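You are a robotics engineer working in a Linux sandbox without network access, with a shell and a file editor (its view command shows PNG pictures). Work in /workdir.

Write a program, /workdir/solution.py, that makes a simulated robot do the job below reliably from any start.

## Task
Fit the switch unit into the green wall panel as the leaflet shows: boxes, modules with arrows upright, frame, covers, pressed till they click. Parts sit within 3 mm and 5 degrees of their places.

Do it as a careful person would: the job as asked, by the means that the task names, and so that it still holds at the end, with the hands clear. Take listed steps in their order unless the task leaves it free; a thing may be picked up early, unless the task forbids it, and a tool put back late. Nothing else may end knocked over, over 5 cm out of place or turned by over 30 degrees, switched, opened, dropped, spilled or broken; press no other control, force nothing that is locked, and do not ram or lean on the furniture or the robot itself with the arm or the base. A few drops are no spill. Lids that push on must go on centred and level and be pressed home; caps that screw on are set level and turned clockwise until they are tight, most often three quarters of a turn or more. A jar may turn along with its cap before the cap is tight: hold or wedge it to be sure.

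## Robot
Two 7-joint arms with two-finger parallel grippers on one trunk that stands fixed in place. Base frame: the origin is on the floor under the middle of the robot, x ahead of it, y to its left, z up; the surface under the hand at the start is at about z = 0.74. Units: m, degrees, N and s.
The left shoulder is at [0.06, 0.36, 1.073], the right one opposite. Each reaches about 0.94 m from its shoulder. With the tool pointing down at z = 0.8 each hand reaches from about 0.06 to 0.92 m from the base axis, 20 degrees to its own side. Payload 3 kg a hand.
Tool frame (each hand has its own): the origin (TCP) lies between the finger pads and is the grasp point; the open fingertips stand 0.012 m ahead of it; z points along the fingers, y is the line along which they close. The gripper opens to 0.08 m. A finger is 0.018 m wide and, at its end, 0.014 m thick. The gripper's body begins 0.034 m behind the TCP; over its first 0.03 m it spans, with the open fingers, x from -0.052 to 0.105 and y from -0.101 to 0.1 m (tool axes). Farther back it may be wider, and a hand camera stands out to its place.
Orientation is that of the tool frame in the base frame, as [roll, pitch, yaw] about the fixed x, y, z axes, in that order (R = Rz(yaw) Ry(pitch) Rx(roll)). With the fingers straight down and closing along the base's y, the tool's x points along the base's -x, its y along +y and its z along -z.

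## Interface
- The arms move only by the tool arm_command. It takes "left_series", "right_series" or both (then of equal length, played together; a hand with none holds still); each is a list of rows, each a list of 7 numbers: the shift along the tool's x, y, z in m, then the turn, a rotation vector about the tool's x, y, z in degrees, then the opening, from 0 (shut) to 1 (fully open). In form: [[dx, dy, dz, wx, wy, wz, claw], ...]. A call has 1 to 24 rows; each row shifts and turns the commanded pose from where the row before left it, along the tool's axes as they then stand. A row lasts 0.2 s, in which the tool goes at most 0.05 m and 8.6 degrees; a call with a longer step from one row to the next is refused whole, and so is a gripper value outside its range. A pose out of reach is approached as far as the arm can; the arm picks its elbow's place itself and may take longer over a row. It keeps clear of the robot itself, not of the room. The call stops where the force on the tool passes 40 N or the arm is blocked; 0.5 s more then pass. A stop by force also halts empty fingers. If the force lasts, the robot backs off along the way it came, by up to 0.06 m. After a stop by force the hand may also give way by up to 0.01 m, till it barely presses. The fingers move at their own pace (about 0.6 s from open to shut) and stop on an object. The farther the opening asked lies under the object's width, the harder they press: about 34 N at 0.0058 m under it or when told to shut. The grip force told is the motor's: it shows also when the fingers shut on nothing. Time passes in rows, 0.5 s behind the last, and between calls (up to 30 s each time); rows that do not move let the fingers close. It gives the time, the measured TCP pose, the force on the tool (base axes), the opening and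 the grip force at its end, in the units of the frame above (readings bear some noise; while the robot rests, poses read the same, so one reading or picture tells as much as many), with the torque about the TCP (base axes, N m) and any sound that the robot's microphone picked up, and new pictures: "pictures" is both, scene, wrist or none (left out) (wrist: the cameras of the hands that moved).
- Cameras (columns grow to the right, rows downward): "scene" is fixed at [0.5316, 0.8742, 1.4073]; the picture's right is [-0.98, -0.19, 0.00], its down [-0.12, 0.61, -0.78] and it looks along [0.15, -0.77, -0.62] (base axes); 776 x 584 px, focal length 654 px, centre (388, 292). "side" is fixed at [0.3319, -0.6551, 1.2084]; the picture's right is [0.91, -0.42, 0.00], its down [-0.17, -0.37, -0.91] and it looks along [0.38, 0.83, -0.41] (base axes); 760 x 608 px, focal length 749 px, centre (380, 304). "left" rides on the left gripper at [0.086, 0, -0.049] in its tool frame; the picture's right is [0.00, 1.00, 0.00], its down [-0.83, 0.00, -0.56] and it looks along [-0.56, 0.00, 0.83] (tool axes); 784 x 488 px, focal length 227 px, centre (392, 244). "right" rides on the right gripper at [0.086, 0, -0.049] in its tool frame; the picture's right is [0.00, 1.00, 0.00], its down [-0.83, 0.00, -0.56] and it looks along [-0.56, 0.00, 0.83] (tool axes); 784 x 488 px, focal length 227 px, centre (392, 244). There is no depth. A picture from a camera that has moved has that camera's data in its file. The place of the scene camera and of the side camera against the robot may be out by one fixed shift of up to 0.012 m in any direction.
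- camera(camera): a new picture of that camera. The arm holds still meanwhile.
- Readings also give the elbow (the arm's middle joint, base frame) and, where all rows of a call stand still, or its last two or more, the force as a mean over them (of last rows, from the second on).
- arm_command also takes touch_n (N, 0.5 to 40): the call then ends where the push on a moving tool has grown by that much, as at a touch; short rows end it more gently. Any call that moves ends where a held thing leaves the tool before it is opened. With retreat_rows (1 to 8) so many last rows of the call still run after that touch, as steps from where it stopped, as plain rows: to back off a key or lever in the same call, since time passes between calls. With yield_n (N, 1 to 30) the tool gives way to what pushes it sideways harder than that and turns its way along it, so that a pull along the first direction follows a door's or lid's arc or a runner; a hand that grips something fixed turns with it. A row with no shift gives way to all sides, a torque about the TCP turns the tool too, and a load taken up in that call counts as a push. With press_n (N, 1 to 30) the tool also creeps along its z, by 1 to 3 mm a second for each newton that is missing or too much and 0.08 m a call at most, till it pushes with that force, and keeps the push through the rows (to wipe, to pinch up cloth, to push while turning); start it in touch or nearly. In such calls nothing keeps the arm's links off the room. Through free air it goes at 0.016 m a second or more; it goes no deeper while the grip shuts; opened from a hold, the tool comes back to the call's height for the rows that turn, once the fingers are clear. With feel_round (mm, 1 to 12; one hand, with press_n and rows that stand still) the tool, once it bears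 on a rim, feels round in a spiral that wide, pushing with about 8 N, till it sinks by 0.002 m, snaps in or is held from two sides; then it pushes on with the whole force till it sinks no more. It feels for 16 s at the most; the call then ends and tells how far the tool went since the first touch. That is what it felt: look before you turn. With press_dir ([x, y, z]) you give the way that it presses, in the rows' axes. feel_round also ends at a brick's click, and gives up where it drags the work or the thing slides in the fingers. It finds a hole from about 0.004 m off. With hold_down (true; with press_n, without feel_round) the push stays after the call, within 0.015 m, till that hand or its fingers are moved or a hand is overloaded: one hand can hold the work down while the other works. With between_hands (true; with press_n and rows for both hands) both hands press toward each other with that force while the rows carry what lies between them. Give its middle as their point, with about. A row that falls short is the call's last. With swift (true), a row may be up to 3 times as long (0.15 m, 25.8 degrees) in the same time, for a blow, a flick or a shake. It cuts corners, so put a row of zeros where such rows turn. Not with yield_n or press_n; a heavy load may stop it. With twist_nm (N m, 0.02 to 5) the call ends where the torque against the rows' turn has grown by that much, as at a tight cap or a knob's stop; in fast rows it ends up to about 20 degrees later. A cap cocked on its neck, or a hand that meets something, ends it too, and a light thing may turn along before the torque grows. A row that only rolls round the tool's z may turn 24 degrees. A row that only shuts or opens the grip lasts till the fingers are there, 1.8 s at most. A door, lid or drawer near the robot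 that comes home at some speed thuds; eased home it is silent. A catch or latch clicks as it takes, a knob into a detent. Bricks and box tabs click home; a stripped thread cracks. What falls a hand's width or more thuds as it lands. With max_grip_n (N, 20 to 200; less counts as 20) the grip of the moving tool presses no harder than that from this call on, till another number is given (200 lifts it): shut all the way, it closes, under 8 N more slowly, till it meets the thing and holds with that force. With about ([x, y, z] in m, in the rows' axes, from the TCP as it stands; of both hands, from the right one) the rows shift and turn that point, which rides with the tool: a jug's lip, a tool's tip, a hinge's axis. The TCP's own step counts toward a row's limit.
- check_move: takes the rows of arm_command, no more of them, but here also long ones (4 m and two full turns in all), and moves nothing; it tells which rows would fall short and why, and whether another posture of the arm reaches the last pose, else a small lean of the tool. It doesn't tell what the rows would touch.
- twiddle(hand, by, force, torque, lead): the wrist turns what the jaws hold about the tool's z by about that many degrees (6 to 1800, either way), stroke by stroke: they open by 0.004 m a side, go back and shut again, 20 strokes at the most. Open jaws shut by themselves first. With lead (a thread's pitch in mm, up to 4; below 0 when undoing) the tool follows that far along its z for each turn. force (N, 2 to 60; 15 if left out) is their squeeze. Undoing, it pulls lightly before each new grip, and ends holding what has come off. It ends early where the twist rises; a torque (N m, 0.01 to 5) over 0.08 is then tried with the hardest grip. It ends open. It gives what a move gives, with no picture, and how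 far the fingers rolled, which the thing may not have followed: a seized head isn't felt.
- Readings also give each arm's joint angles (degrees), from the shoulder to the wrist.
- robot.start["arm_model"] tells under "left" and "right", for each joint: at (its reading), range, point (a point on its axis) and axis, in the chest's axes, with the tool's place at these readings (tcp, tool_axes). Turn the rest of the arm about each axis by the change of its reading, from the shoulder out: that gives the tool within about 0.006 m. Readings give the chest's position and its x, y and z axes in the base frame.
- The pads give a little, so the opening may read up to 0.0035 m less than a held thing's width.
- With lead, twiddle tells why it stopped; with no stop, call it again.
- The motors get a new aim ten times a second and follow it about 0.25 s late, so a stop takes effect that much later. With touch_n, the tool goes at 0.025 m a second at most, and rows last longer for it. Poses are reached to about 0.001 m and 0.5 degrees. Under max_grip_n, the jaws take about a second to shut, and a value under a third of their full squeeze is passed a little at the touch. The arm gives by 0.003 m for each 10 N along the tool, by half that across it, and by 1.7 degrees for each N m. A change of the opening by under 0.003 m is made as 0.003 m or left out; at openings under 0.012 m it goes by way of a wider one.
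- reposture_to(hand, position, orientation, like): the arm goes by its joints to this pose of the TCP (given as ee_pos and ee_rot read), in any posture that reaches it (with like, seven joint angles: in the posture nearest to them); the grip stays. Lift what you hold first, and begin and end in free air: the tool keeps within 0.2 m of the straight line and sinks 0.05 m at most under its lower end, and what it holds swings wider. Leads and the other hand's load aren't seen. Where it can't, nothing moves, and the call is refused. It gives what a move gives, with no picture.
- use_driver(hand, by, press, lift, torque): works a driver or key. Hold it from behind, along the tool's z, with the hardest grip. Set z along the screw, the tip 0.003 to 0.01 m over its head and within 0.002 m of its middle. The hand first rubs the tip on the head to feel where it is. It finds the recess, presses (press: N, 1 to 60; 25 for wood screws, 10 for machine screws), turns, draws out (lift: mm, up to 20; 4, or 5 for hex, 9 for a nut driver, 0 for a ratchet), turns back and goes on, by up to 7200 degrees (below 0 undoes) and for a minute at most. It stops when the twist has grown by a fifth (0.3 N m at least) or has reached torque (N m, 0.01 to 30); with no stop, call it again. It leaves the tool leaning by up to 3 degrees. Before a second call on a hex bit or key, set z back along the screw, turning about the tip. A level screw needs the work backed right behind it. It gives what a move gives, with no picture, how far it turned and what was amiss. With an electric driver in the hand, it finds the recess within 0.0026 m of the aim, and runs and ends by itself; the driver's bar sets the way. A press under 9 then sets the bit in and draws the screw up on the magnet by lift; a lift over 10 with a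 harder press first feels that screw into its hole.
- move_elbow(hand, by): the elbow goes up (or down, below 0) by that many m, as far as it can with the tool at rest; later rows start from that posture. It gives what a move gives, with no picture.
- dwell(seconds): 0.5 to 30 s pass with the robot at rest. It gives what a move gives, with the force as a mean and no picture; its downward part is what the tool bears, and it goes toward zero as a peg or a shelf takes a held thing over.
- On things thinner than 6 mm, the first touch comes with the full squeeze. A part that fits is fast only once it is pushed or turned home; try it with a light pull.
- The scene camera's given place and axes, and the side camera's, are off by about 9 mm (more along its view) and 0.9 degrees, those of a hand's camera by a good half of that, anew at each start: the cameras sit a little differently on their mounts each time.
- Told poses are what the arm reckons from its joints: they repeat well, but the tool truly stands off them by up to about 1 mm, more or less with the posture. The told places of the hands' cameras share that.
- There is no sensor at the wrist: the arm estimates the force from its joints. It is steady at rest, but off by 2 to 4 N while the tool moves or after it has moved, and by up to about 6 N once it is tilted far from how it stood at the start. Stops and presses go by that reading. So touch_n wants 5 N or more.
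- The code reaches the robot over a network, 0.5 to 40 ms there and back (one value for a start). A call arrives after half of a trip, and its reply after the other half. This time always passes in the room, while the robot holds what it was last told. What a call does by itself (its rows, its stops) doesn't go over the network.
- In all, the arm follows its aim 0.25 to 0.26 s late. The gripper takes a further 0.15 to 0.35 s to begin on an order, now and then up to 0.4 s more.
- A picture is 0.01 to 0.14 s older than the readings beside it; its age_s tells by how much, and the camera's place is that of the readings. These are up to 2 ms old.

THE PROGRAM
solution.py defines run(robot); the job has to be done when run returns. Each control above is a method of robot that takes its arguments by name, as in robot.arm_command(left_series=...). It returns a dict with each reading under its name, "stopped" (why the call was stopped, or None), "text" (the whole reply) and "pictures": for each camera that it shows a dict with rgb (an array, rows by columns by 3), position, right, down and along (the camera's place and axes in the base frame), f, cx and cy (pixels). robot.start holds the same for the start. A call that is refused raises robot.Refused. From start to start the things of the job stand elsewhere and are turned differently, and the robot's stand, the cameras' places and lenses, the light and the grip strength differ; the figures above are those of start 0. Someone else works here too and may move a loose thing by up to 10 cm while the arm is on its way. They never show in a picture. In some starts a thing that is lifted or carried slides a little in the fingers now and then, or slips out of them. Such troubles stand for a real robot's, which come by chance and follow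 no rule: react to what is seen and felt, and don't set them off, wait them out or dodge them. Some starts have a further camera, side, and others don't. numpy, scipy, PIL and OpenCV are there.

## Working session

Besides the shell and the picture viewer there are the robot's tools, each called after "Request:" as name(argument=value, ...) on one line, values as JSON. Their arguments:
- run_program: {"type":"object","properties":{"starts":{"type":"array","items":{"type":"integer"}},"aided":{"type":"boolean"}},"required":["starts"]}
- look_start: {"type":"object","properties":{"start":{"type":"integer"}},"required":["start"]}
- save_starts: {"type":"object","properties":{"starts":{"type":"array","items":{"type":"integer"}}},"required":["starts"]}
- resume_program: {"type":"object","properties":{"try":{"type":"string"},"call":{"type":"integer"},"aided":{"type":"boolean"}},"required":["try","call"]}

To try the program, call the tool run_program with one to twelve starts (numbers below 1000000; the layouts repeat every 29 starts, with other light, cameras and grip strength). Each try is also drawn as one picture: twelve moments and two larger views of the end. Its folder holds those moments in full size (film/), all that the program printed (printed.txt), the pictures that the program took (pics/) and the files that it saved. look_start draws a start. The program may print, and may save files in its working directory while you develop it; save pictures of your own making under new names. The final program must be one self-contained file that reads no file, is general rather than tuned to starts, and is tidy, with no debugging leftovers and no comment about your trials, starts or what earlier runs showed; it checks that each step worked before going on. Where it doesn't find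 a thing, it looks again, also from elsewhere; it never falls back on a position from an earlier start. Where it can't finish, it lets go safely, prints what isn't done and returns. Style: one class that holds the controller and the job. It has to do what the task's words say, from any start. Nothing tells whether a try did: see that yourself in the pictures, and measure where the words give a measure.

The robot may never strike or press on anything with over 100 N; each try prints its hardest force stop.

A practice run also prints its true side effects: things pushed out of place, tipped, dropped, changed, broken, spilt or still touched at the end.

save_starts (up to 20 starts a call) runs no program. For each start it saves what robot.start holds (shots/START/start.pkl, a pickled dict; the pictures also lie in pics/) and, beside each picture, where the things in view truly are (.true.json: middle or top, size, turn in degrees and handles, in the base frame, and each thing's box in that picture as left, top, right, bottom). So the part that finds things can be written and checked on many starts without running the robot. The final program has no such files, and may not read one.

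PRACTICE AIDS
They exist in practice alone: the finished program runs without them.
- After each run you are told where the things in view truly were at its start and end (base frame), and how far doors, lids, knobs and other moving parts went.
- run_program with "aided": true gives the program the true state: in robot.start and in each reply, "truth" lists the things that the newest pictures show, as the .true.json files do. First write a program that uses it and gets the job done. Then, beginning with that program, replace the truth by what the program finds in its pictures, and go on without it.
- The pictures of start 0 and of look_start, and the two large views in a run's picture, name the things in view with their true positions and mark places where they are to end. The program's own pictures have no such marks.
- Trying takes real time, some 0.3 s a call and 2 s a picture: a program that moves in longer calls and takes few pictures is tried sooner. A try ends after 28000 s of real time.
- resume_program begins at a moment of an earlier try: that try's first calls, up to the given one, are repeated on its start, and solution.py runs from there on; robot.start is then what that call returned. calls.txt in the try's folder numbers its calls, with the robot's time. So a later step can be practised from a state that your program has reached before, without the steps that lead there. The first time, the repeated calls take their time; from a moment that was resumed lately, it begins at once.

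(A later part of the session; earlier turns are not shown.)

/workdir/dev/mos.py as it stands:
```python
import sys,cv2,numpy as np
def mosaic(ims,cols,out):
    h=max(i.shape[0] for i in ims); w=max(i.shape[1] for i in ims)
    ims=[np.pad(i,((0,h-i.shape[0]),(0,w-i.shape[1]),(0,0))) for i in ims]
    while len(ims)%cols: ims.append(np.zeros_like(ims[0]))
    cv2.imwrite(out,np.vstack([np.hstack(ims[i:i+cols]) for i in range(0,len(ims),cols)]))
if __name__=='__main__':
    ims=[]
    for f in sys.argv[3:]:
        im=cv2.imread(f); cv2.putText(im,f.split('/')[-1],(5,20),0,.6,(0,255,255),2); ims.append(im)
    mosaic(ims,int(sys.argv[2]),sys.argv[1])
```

View /workdir/view/a.png

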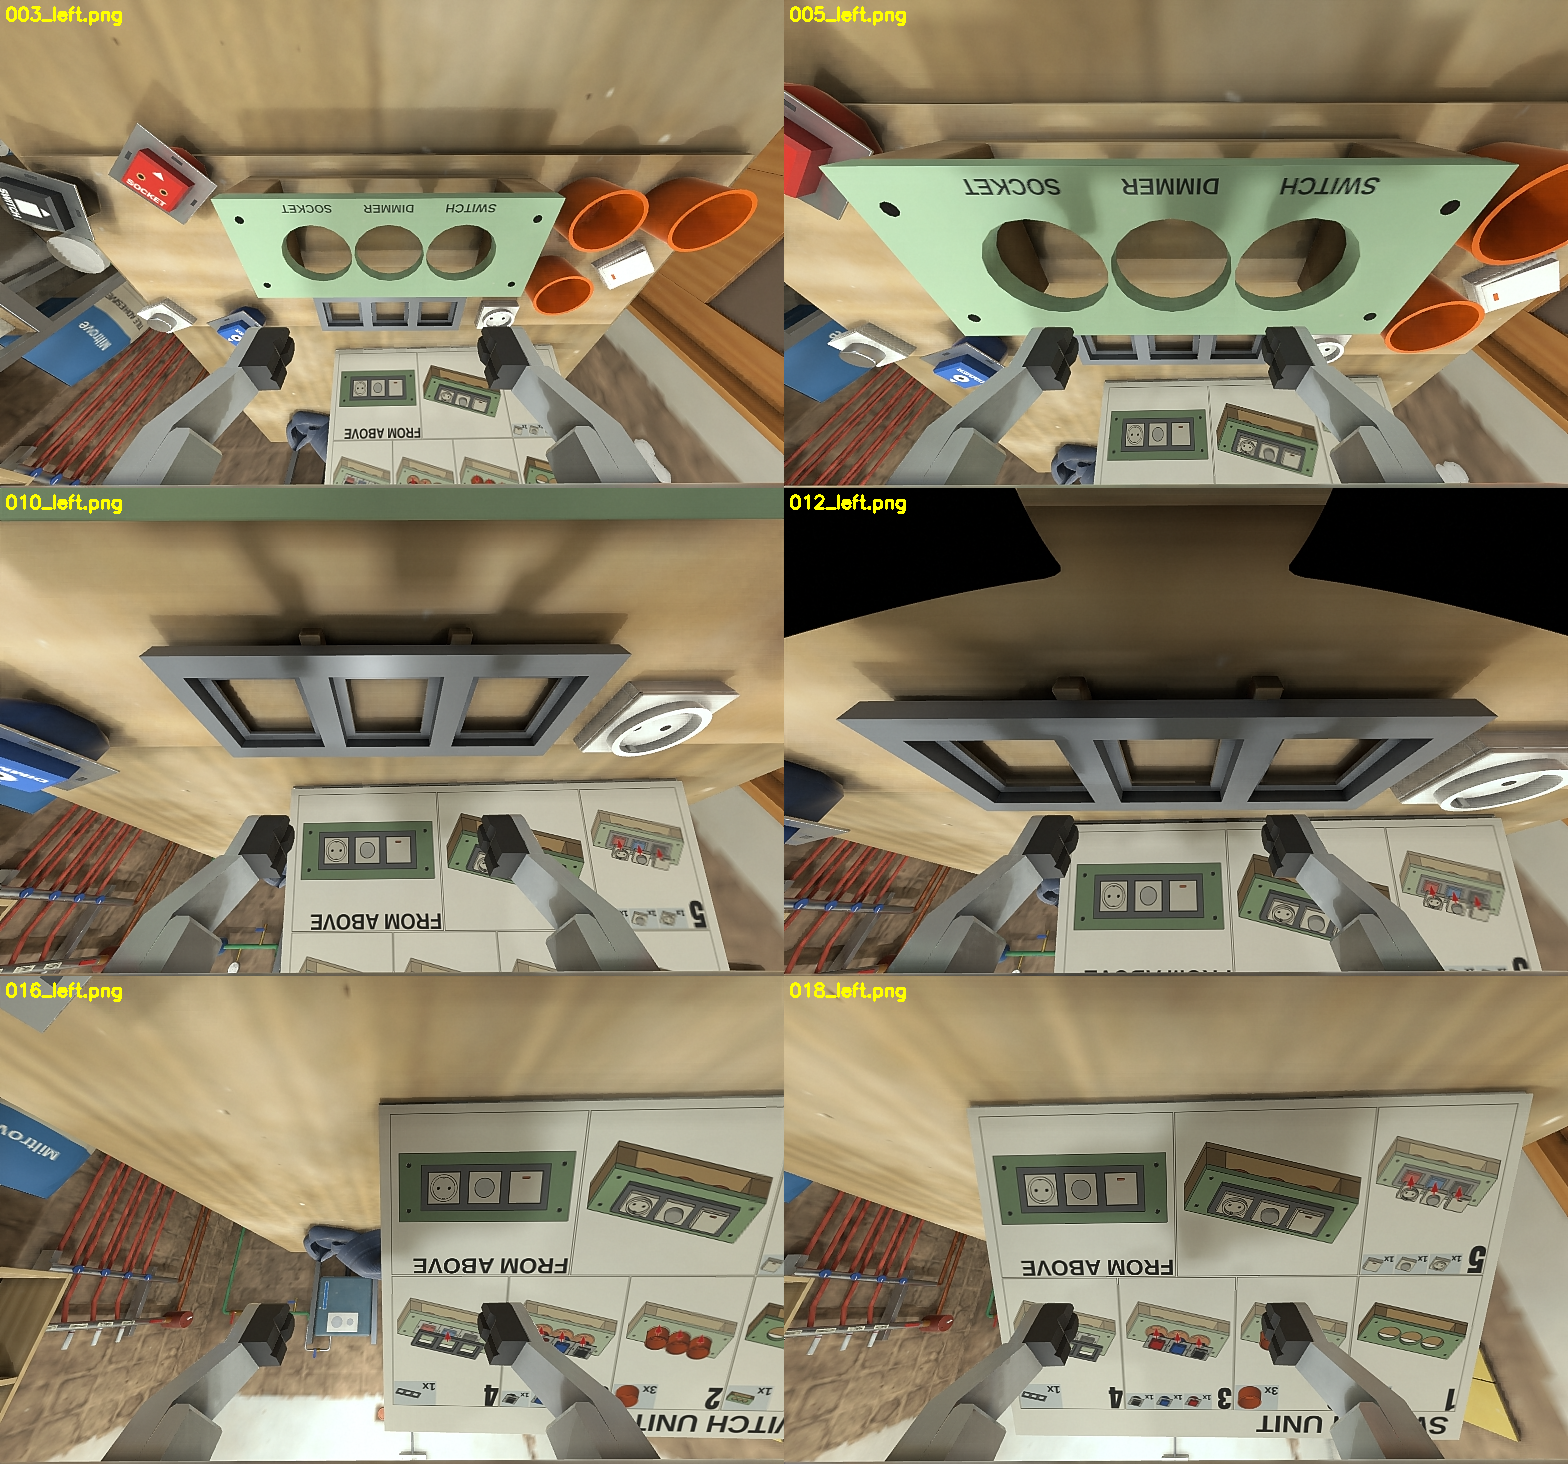

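View /workdir/view/b.png

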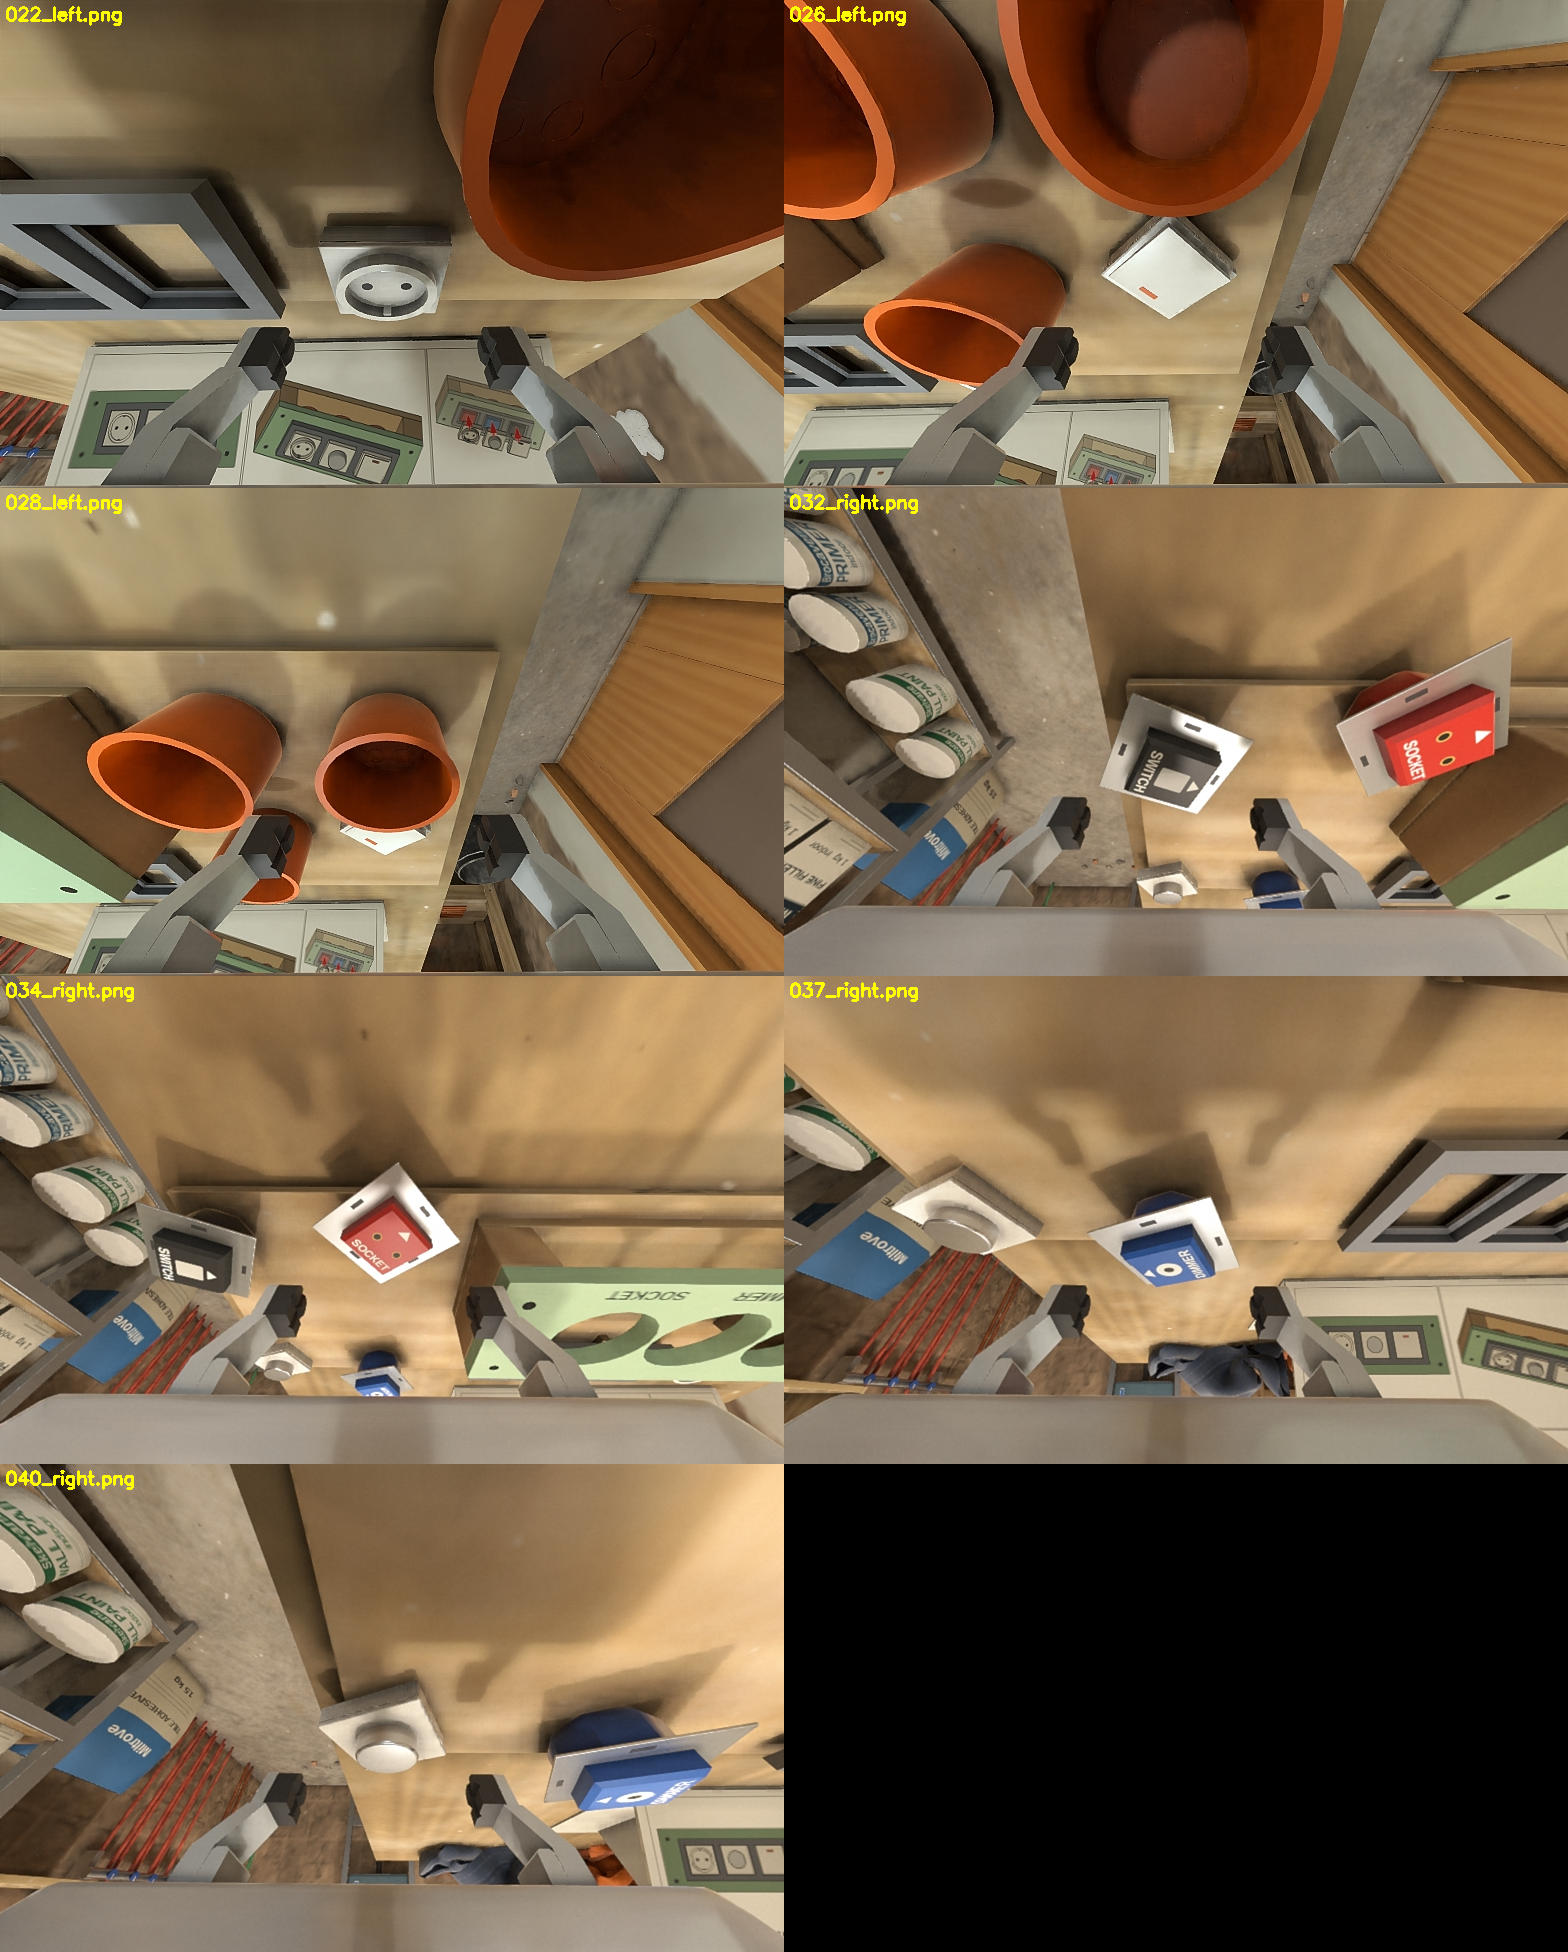

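```bash
cd /workdir; cat > dev/base.py <<'E'
import numpy as np, os, sys, pickle, time
from scipy.spatial.transform import Rotation as Rot
DOWN=np.diag([-1.,1,-1])
def Rz(a): return Rot.from_euler('z',a,degrees=True).as_matrix()
def Ry(a): return Rot.from_euler('y',a,degrees=True).as_matrix()
def Rx(a): return Rot.from_euler('x',a,degrees=True).as_matrix()
CAMP=np.array([.086,0,-.049]); CAMA=np.array([-.5628,0,.8266])
class C:
    def __init__(s,r):
        s.r=r; s.last=r.start; s.claw={h:min(1,r.start[h+'_opening']/.08) for h in('left','right')}; s.log=[]
    def pose(s,h): return np.array(s.last[h+'_ee_pos']),Rot.from_euler('xyz',s.last[h+'_ee_rot'],degrees=True).as_matrix()
    def say(s,h,tag=''):
        L=s.last
        extra=[l for l in L['text'].split('\n') if not l.startswith(('time','left','right','chest'))]
        print(tag,h,'t',L['time'],L[h+'_ee_pos'],L[h+'_ee_rot'],'F',L[h+'_force'],'M',L[h+'_moment'],'op',L[h+'_opening'],'gf',L[h+'_grip_force'],L['stopped'],extra)
    def rows(s,h,rows,**k):
        s.last=s.r.arm_command(**{h+'_series':rows},**k); return s.last
    def go(s,h,p,R,step=.035,**k):
        p0,R0=s.pose(h); p=np.array(p,float)
        w=Rot.from_matrix(R0.T@R).as_rotvec()
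        n=int(max(1,np.ceil(np.linalg.norm(p-p0)/step),np.ceil(np.degrees(np.linalg.norm(w))/8)))
        rows=[];Rc=R0
        for i in range(n):
            rows.append([*(Rc.T@(p-p0)/n),*np.degrees(w/n),s.claw[h]]); Rc=Rc@Rot.from_rotvec(w/n).as_matrix()
        for i in range(0,n,24):
            s.rows(h,rows[i:i+24],**k)
        s.say(h,'go '+str(p.round(4)))
    def grip(s,h,w,**k):
        s.claw[h]=w/.08; s.rows(h,[[0]*6+[s.claw[h]]]*2,**k); s.say(h,'grip %.3f'%w)
    def shot(s,h,tag=''):
        r=s.r.camera(camera=h); s.log.append(dict(tag=tag,hand=h,pic=r['pictures'][h],truth=r.get('truth'),read={k:v for k,v in s.last.items() if k not in('pictures','truth')})); return r
    def look(s,h,target,R,d,tag=''):
        s.go(h,np.array(target)-R@(CAMP+CAMA*d),R); s.shot(h,tag)
    def truth(s,name=''):
        r=s.r.camera(camera='scene')
        T=[t for t in r['truth'] if name in t['name']]
        for t in T: print('   TRUE',t['name'],t['centre'],t['yaw'],t['tilt'],t['foot_top_z'])
        return T
    def save(s): pickle.dump(s.log,open('log.pkl','wb'))
E
cat > solution.py <<'E'
import sys; sys.path.insert(0,'/workdir/dev')
from base import *
def run(robot):
    c=C(robot)
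    c.go('right',[.45,-.4,1.05],DOWN)
    P=[.55,0,.816]
    for yaw,lean,d in[(0,0,.2),(0,20,.16),(0,25,.25),(60,15,.2),(90,10,.2),(30,-10,.2),(-60,15,.2),(-110,15,.2)]:
        c.look('left',P,Rz(yaw)@Ry(lean)@DOWN,d,'panel')
    for w in(.06,.04,.02,0,.08):
        c.grip('left',w); c.shot('left','fingers')
    for n,P in[('frame',[.7,0,.769]),('socketc',[.739,.182,.77]),('rocker',[.717,.323,.77]),('box',[.525,.32,.80])]:
        for yaw,lean,d in[(0,15,.17),(0,0,.15),(-50,10,.15),(50,10,.15)]:
            if n=='frame' and yaw<0: yaw=30
            p,R=c.pose('left'); c.go('left',[p[0],p[1],.9],R)
            c.look('left',P,Rz(yaw)@Ry(lean)@DOWN,d,n)
    p,R=c.pose('left'); c.go('left',[p[0],p[1],.95],R)
    c.go('left',[.45,.4,1.05],DOWN)
    P=[.55,0,.816]
    for yaw,lean,d in[(0,0,.2),(0,20,.16),(0,25,.25),(60,15,.2),(110,10,.2),(30,-10,.2),(-60,15,.2),(-90,15,.2)]:
        c.look('right',P,Rz(yaw)@Ry(lean)@DOWN,d,'panel')
    for w in(.06,.04,.02,0,.08):
        c.grip('right',w); c.shot('right','fingers')
    for n,P in[('socket',[.426,-.199,.78]),('switch',[.503,-.303,.79]),('dimmer',[.699,-.21,.79]),('knob',[.696,-.332,.77])]:
        for yaw,lean,d in[(0,25,.13),(0,-10,.15),(-50,10,.14),(50,10,.14)]:
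            p,R=c.pose('right'); c.go('right',[p[0],p[1],.9],R)
            c.look('right',P,Rz(yaw)@Ry(lean)@DOWN,d,n)
    c.save()
E
```

```text
(no output)
```

Request:
run_program(starts=[1], aided=true)

```text
start 1: the program ran to its end; ended at 149 s after 151 calls; force stops 0; side effects: none; picture: runs/004_start1/film.png
truly, at the start (base frame, m): grey triple frame middle [0.7, 0.0, 0.764], turned -90.0 degrees; orange cavity box middle [0.508, 0.22, 0.775], turned -63.0 degrees; orange cavity box middle [0.525, 0.32, 0.775], turned -90.0 degrees; orange cavity box middle [0.63, 0.217, 0.775], turned -90.0 degrees; black switch module middle [0.503, -0.303, 0.772], turned 16.0 degrees; rocker cover middle [0.717, 0.323, 0.761], turned 15.0 degrees; blue dimmer module middle [0.699, -0.21, 0.772], turned -92.0 degrees; knob cover middle [0.696, -0.332, 0.764], turned -33.0 degrees; red socket module middle [0.426, -0.199, 0.76], turned -100.0 degrees; socket cover middle [0.739, 0.182, 0.761], turned -57.0 degrees; green wall panel middle [0.55, 0.0, 0.784], turned -90.0 degrees; switch kit board middle [0.61, 0.0, 0.75], turned -90.0 degrees; switch unit leaflet middle [0.923, -0.101, 0.873], turned -78.0 degrees
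truly, at the end (base frame, m): grey triple frame middle [0.7, 0.0, 0.764], turned -90.0 degrees; orange cavity box middle [0.508, 0.22, 0.775], turned -63.0 degrees; orange cavity box middle [0.6, 0.304, 0.775], turned -89.0 degrees; orange cavity box middle [0.63, 0.217, 0.775], turned -90.0 degrees; black switch module middle [0.503, -0.303, 0.772], turned 16.0 degrees; rocker cover middle [0.717, 0.323, 0.761], turned 15.0 degrees; blue dimmer module middle [0.699, -0.21, 0.772], turned -92.0 degrees; knob cover middle [0.696, -0.332, 0.764], turned -33.0 degrees; red socket module middle [0.426, -0.199, 0.76], turned -100.0 degrees; socket cover middle [0.739, 0.182, 0.761], turned -57.0 degrees; switch unit leaflet middle [0.923, -0.101, 0.873], turned -78.0 degrees; switch kit board middle [0.61, 0.0, 0.75], turned -90.0 degrees; green wall panel middle [0.55, 0.0, 0.784], turned -90.0 degrees
0.08 gf 0.1 None []
go [ 0.5153 -0.2889  0.9   ] right t 125.0 [0.5148, -0.2894, 0.8998] [180.0, -9.8, -130.0] F [1.0, 1.0, -0.1] M [0.05, 0.0, -0.14] op 0.08 gf 0.0 None []
go [ 0.7353 -0.21    0.8376] right t 127.0 [0.7342, -0.2096, 0.8371] [-179.7, -25.3, 179.8] F [1.0, 0.3, 2.7] M [0.02, -0.19, -0.14] op 0.08 gf 0.0 None []
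go [ 0.7342 -0.2096  0.9   ] right t 127.9 [0.7353, -0.2099, 0.8997] [-179.8, -25.0, -179.9] F [0.8, 1.8, 1.4] M [0.05, -0.05, -0.06] op 0.08 gf 0.0 None []
go [ 0.6875 -0.21    0.8641] right t 129.5 [0.6874, -0.21, 0.8651] [179.9, 10.2, -180.0] F [2.7, -0.4, 1.4] M [0.05, 0.36, 0.18] op 0.08 gf 0.0 None []
go [ 0.6874 -0.21    0.9   ] right t 130.2 [0.6876, -0.2097, 0.899] [179.9, 10.0, -179.9] F [0.7, 0.0, 2.0] M [-0.16, 0.21, -0.09] op 0.08 gf 0.1 None []
go [ 0.711  -0.2243  0.8545] right t 132.2 [0.7104, -0.2239, 0.8553] [-179.9, -10.3, 129.8] F [1.0, 0.1, 2.0] M [0.05, -0.05, 0.0] op 0.08 gf 0.0 None []
go [ 0.7104 -0.2239  0.9   ] right t 133.2 [0.7099, -0.2243, 0.8998] [-179.9, -10.2, 130.1] F [1.1, -0.6, 0.1] M [0.02, 0.04, -0.28] op 0.08 gf 0.0 None []
go [ 0.711  -0.1957  0.8545] right t 136.3 [0.7118, -0.1955, 0.8543] [179.9, -10.0, -129.8] F [-0.2, 0.4, 1.9] M [-0.02, -0.17, 0.03] op 0.08 gf 0.3 None []
go [ 0.7118 -0.1955  0.9   ] right t 137.3 [0.7118, -0.1957, 0.9006] [179.9, -9.9, -130.1] F [1.2, -0.6, -0.4] M [0.03, -0.01, -0.14] op 0.08 gf 0.1 None []
go [ 0.7323 -0.332   0.8176] right t 139.2 [0.7319, -0.3324, 0.8179] [-179.8, -24.7, 179.8] F [1.3, 1.2, 3.2] M [0.11, -0.24, -0.07] op 0.08 gf 0.0 None []
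go [ 0.7319 -0.3324  0.9   ] right t 140.4 [0.7326, -0.3325, 0.8996] [-179.8, -24.7, -180.0] F [1.6, 0.5, 2.1] M [0.24, -0.18, -0.27] op 0.08 gf 0.1 None []
go [ 0.6845 -0.332   0.8441] right t 141.9 [0.6838, -0.3322, 0.8447] [-179.9, 9.8, 179.7] F [0.7, -2.0, 1.1] M [0.19, 0.05, 0.2] op 0.08 gf 0.0 None []
go [ 0.6838 -0.3322  0.9   ] right t 142.9 [0.6841, -0.3324, 0.8993] [-179.9, 9.6, 179.7] F [1.0, 0.0, 0.4] M [0.08, 0.03, -0.05] op 0.08 gf 0.0 None []
go [ 0.708  -0.3463  0.8345] right t 144.8 [0.7084, -0.3454, 0.8351] [179.6, -9.9, 130.1] F [1.4, 0.8, 1.7] M [-0.07, -0.06, 0.0] op 0.08 gf 0.0 None []
go [ 0.7084 -0.3454  0.9   ] right t 145.8 [0.7083, -0.3453, 0.8994] [179.6, -9.9, 130.3] F [1.3, 0.2, 1.1] M [-0.02, -0.14, -0.2] op 0.08 gf 0.0 None []
go [ 0.708  -0.3177  0.8345] right t 148.9 [0.7081, -0.3179, 0.8349] [179.8, -10.3, -129.7] F [1.5, -0.5, 3.0] M [-0.03, -0.15, -0.02] op 0.08 gf 0.0 None []
```

```bash
cd /workdir; cat > /tmp/v.py <<'E'
import sys; sys.path.insert(0,'dev')
from mos import *
import pickle
L=pickle.load(open('runs/004_start1/log.pkl','rb'))
ims=[]
for i,l in enumerate(L):
    if l['tag'] in('socket','switch','dimmer','knob','socketc','rocker'):
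        im=l['pic']['rgb'][244-75:244+75,392-75:392+75,::-1]
        im=cv2.resize(im,None,fx=3,fy=3,interpolation=cv2.INTER_CUBIC); cv2.putText(im,str(i),(5,20),0,.6,(0,255,255),2); ims.append(im)
mosaic(ims[:12],4,'view/a.png');mosaic(ims[12:],4,'view/b.png')
print([(i,l['tag']) for i,l in enumerate(L)])
E
python3 /tmp/v.py
```

```text
[(0, 'panel'), (1, 'panel'), (2, 'panel'), (3, 'panel'), (4, 'panel'), (5, 'panel'), (6, 'panel'), (7, 'panel'), (8, 'fingers'), (9, 'fingers'), (10, 'fingers'), (11, 'fingers'), (12, 'fingers'), (13, 'frame'), (14, 'frame'), (15, 'frame'), (16, 'frame'), (17, 'socketc'), (18, 'socketc'), (19, 'socketc'), (20, 'socketc'), (21, 'rocker'), (22, 'rocker'), (23, 'rocker'), (24, 'rocker'), (25, 'box'), (26, 'box'), (27, 'box'), (28, 'box'), (29, 'panel'), (30, 'panel'), (31, 'panel'), (32, 'panel'), (33, 'panel'), (34, 'panel'), (35, 'panel'), (36, 'panel'), (37, 'fingers'), (38, 'fingers'), (39, 'fingers'), (40, 'fingers'), (41, 'fingers'), (42, 'socket'), (43, 'socket'), (44, 'socket'), (45, 'socket'), (46, 'switch'), (47, 'switch'), (48, 'switch'), (49, 'switch'), (50, 'dimmer'), (51, 'dimmer'), (52, 'dimmer'), (53, 'dimmer'), (54, 'knob'), (55, 'knob'), (56, 'knob'), (57, 'knob')]
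```

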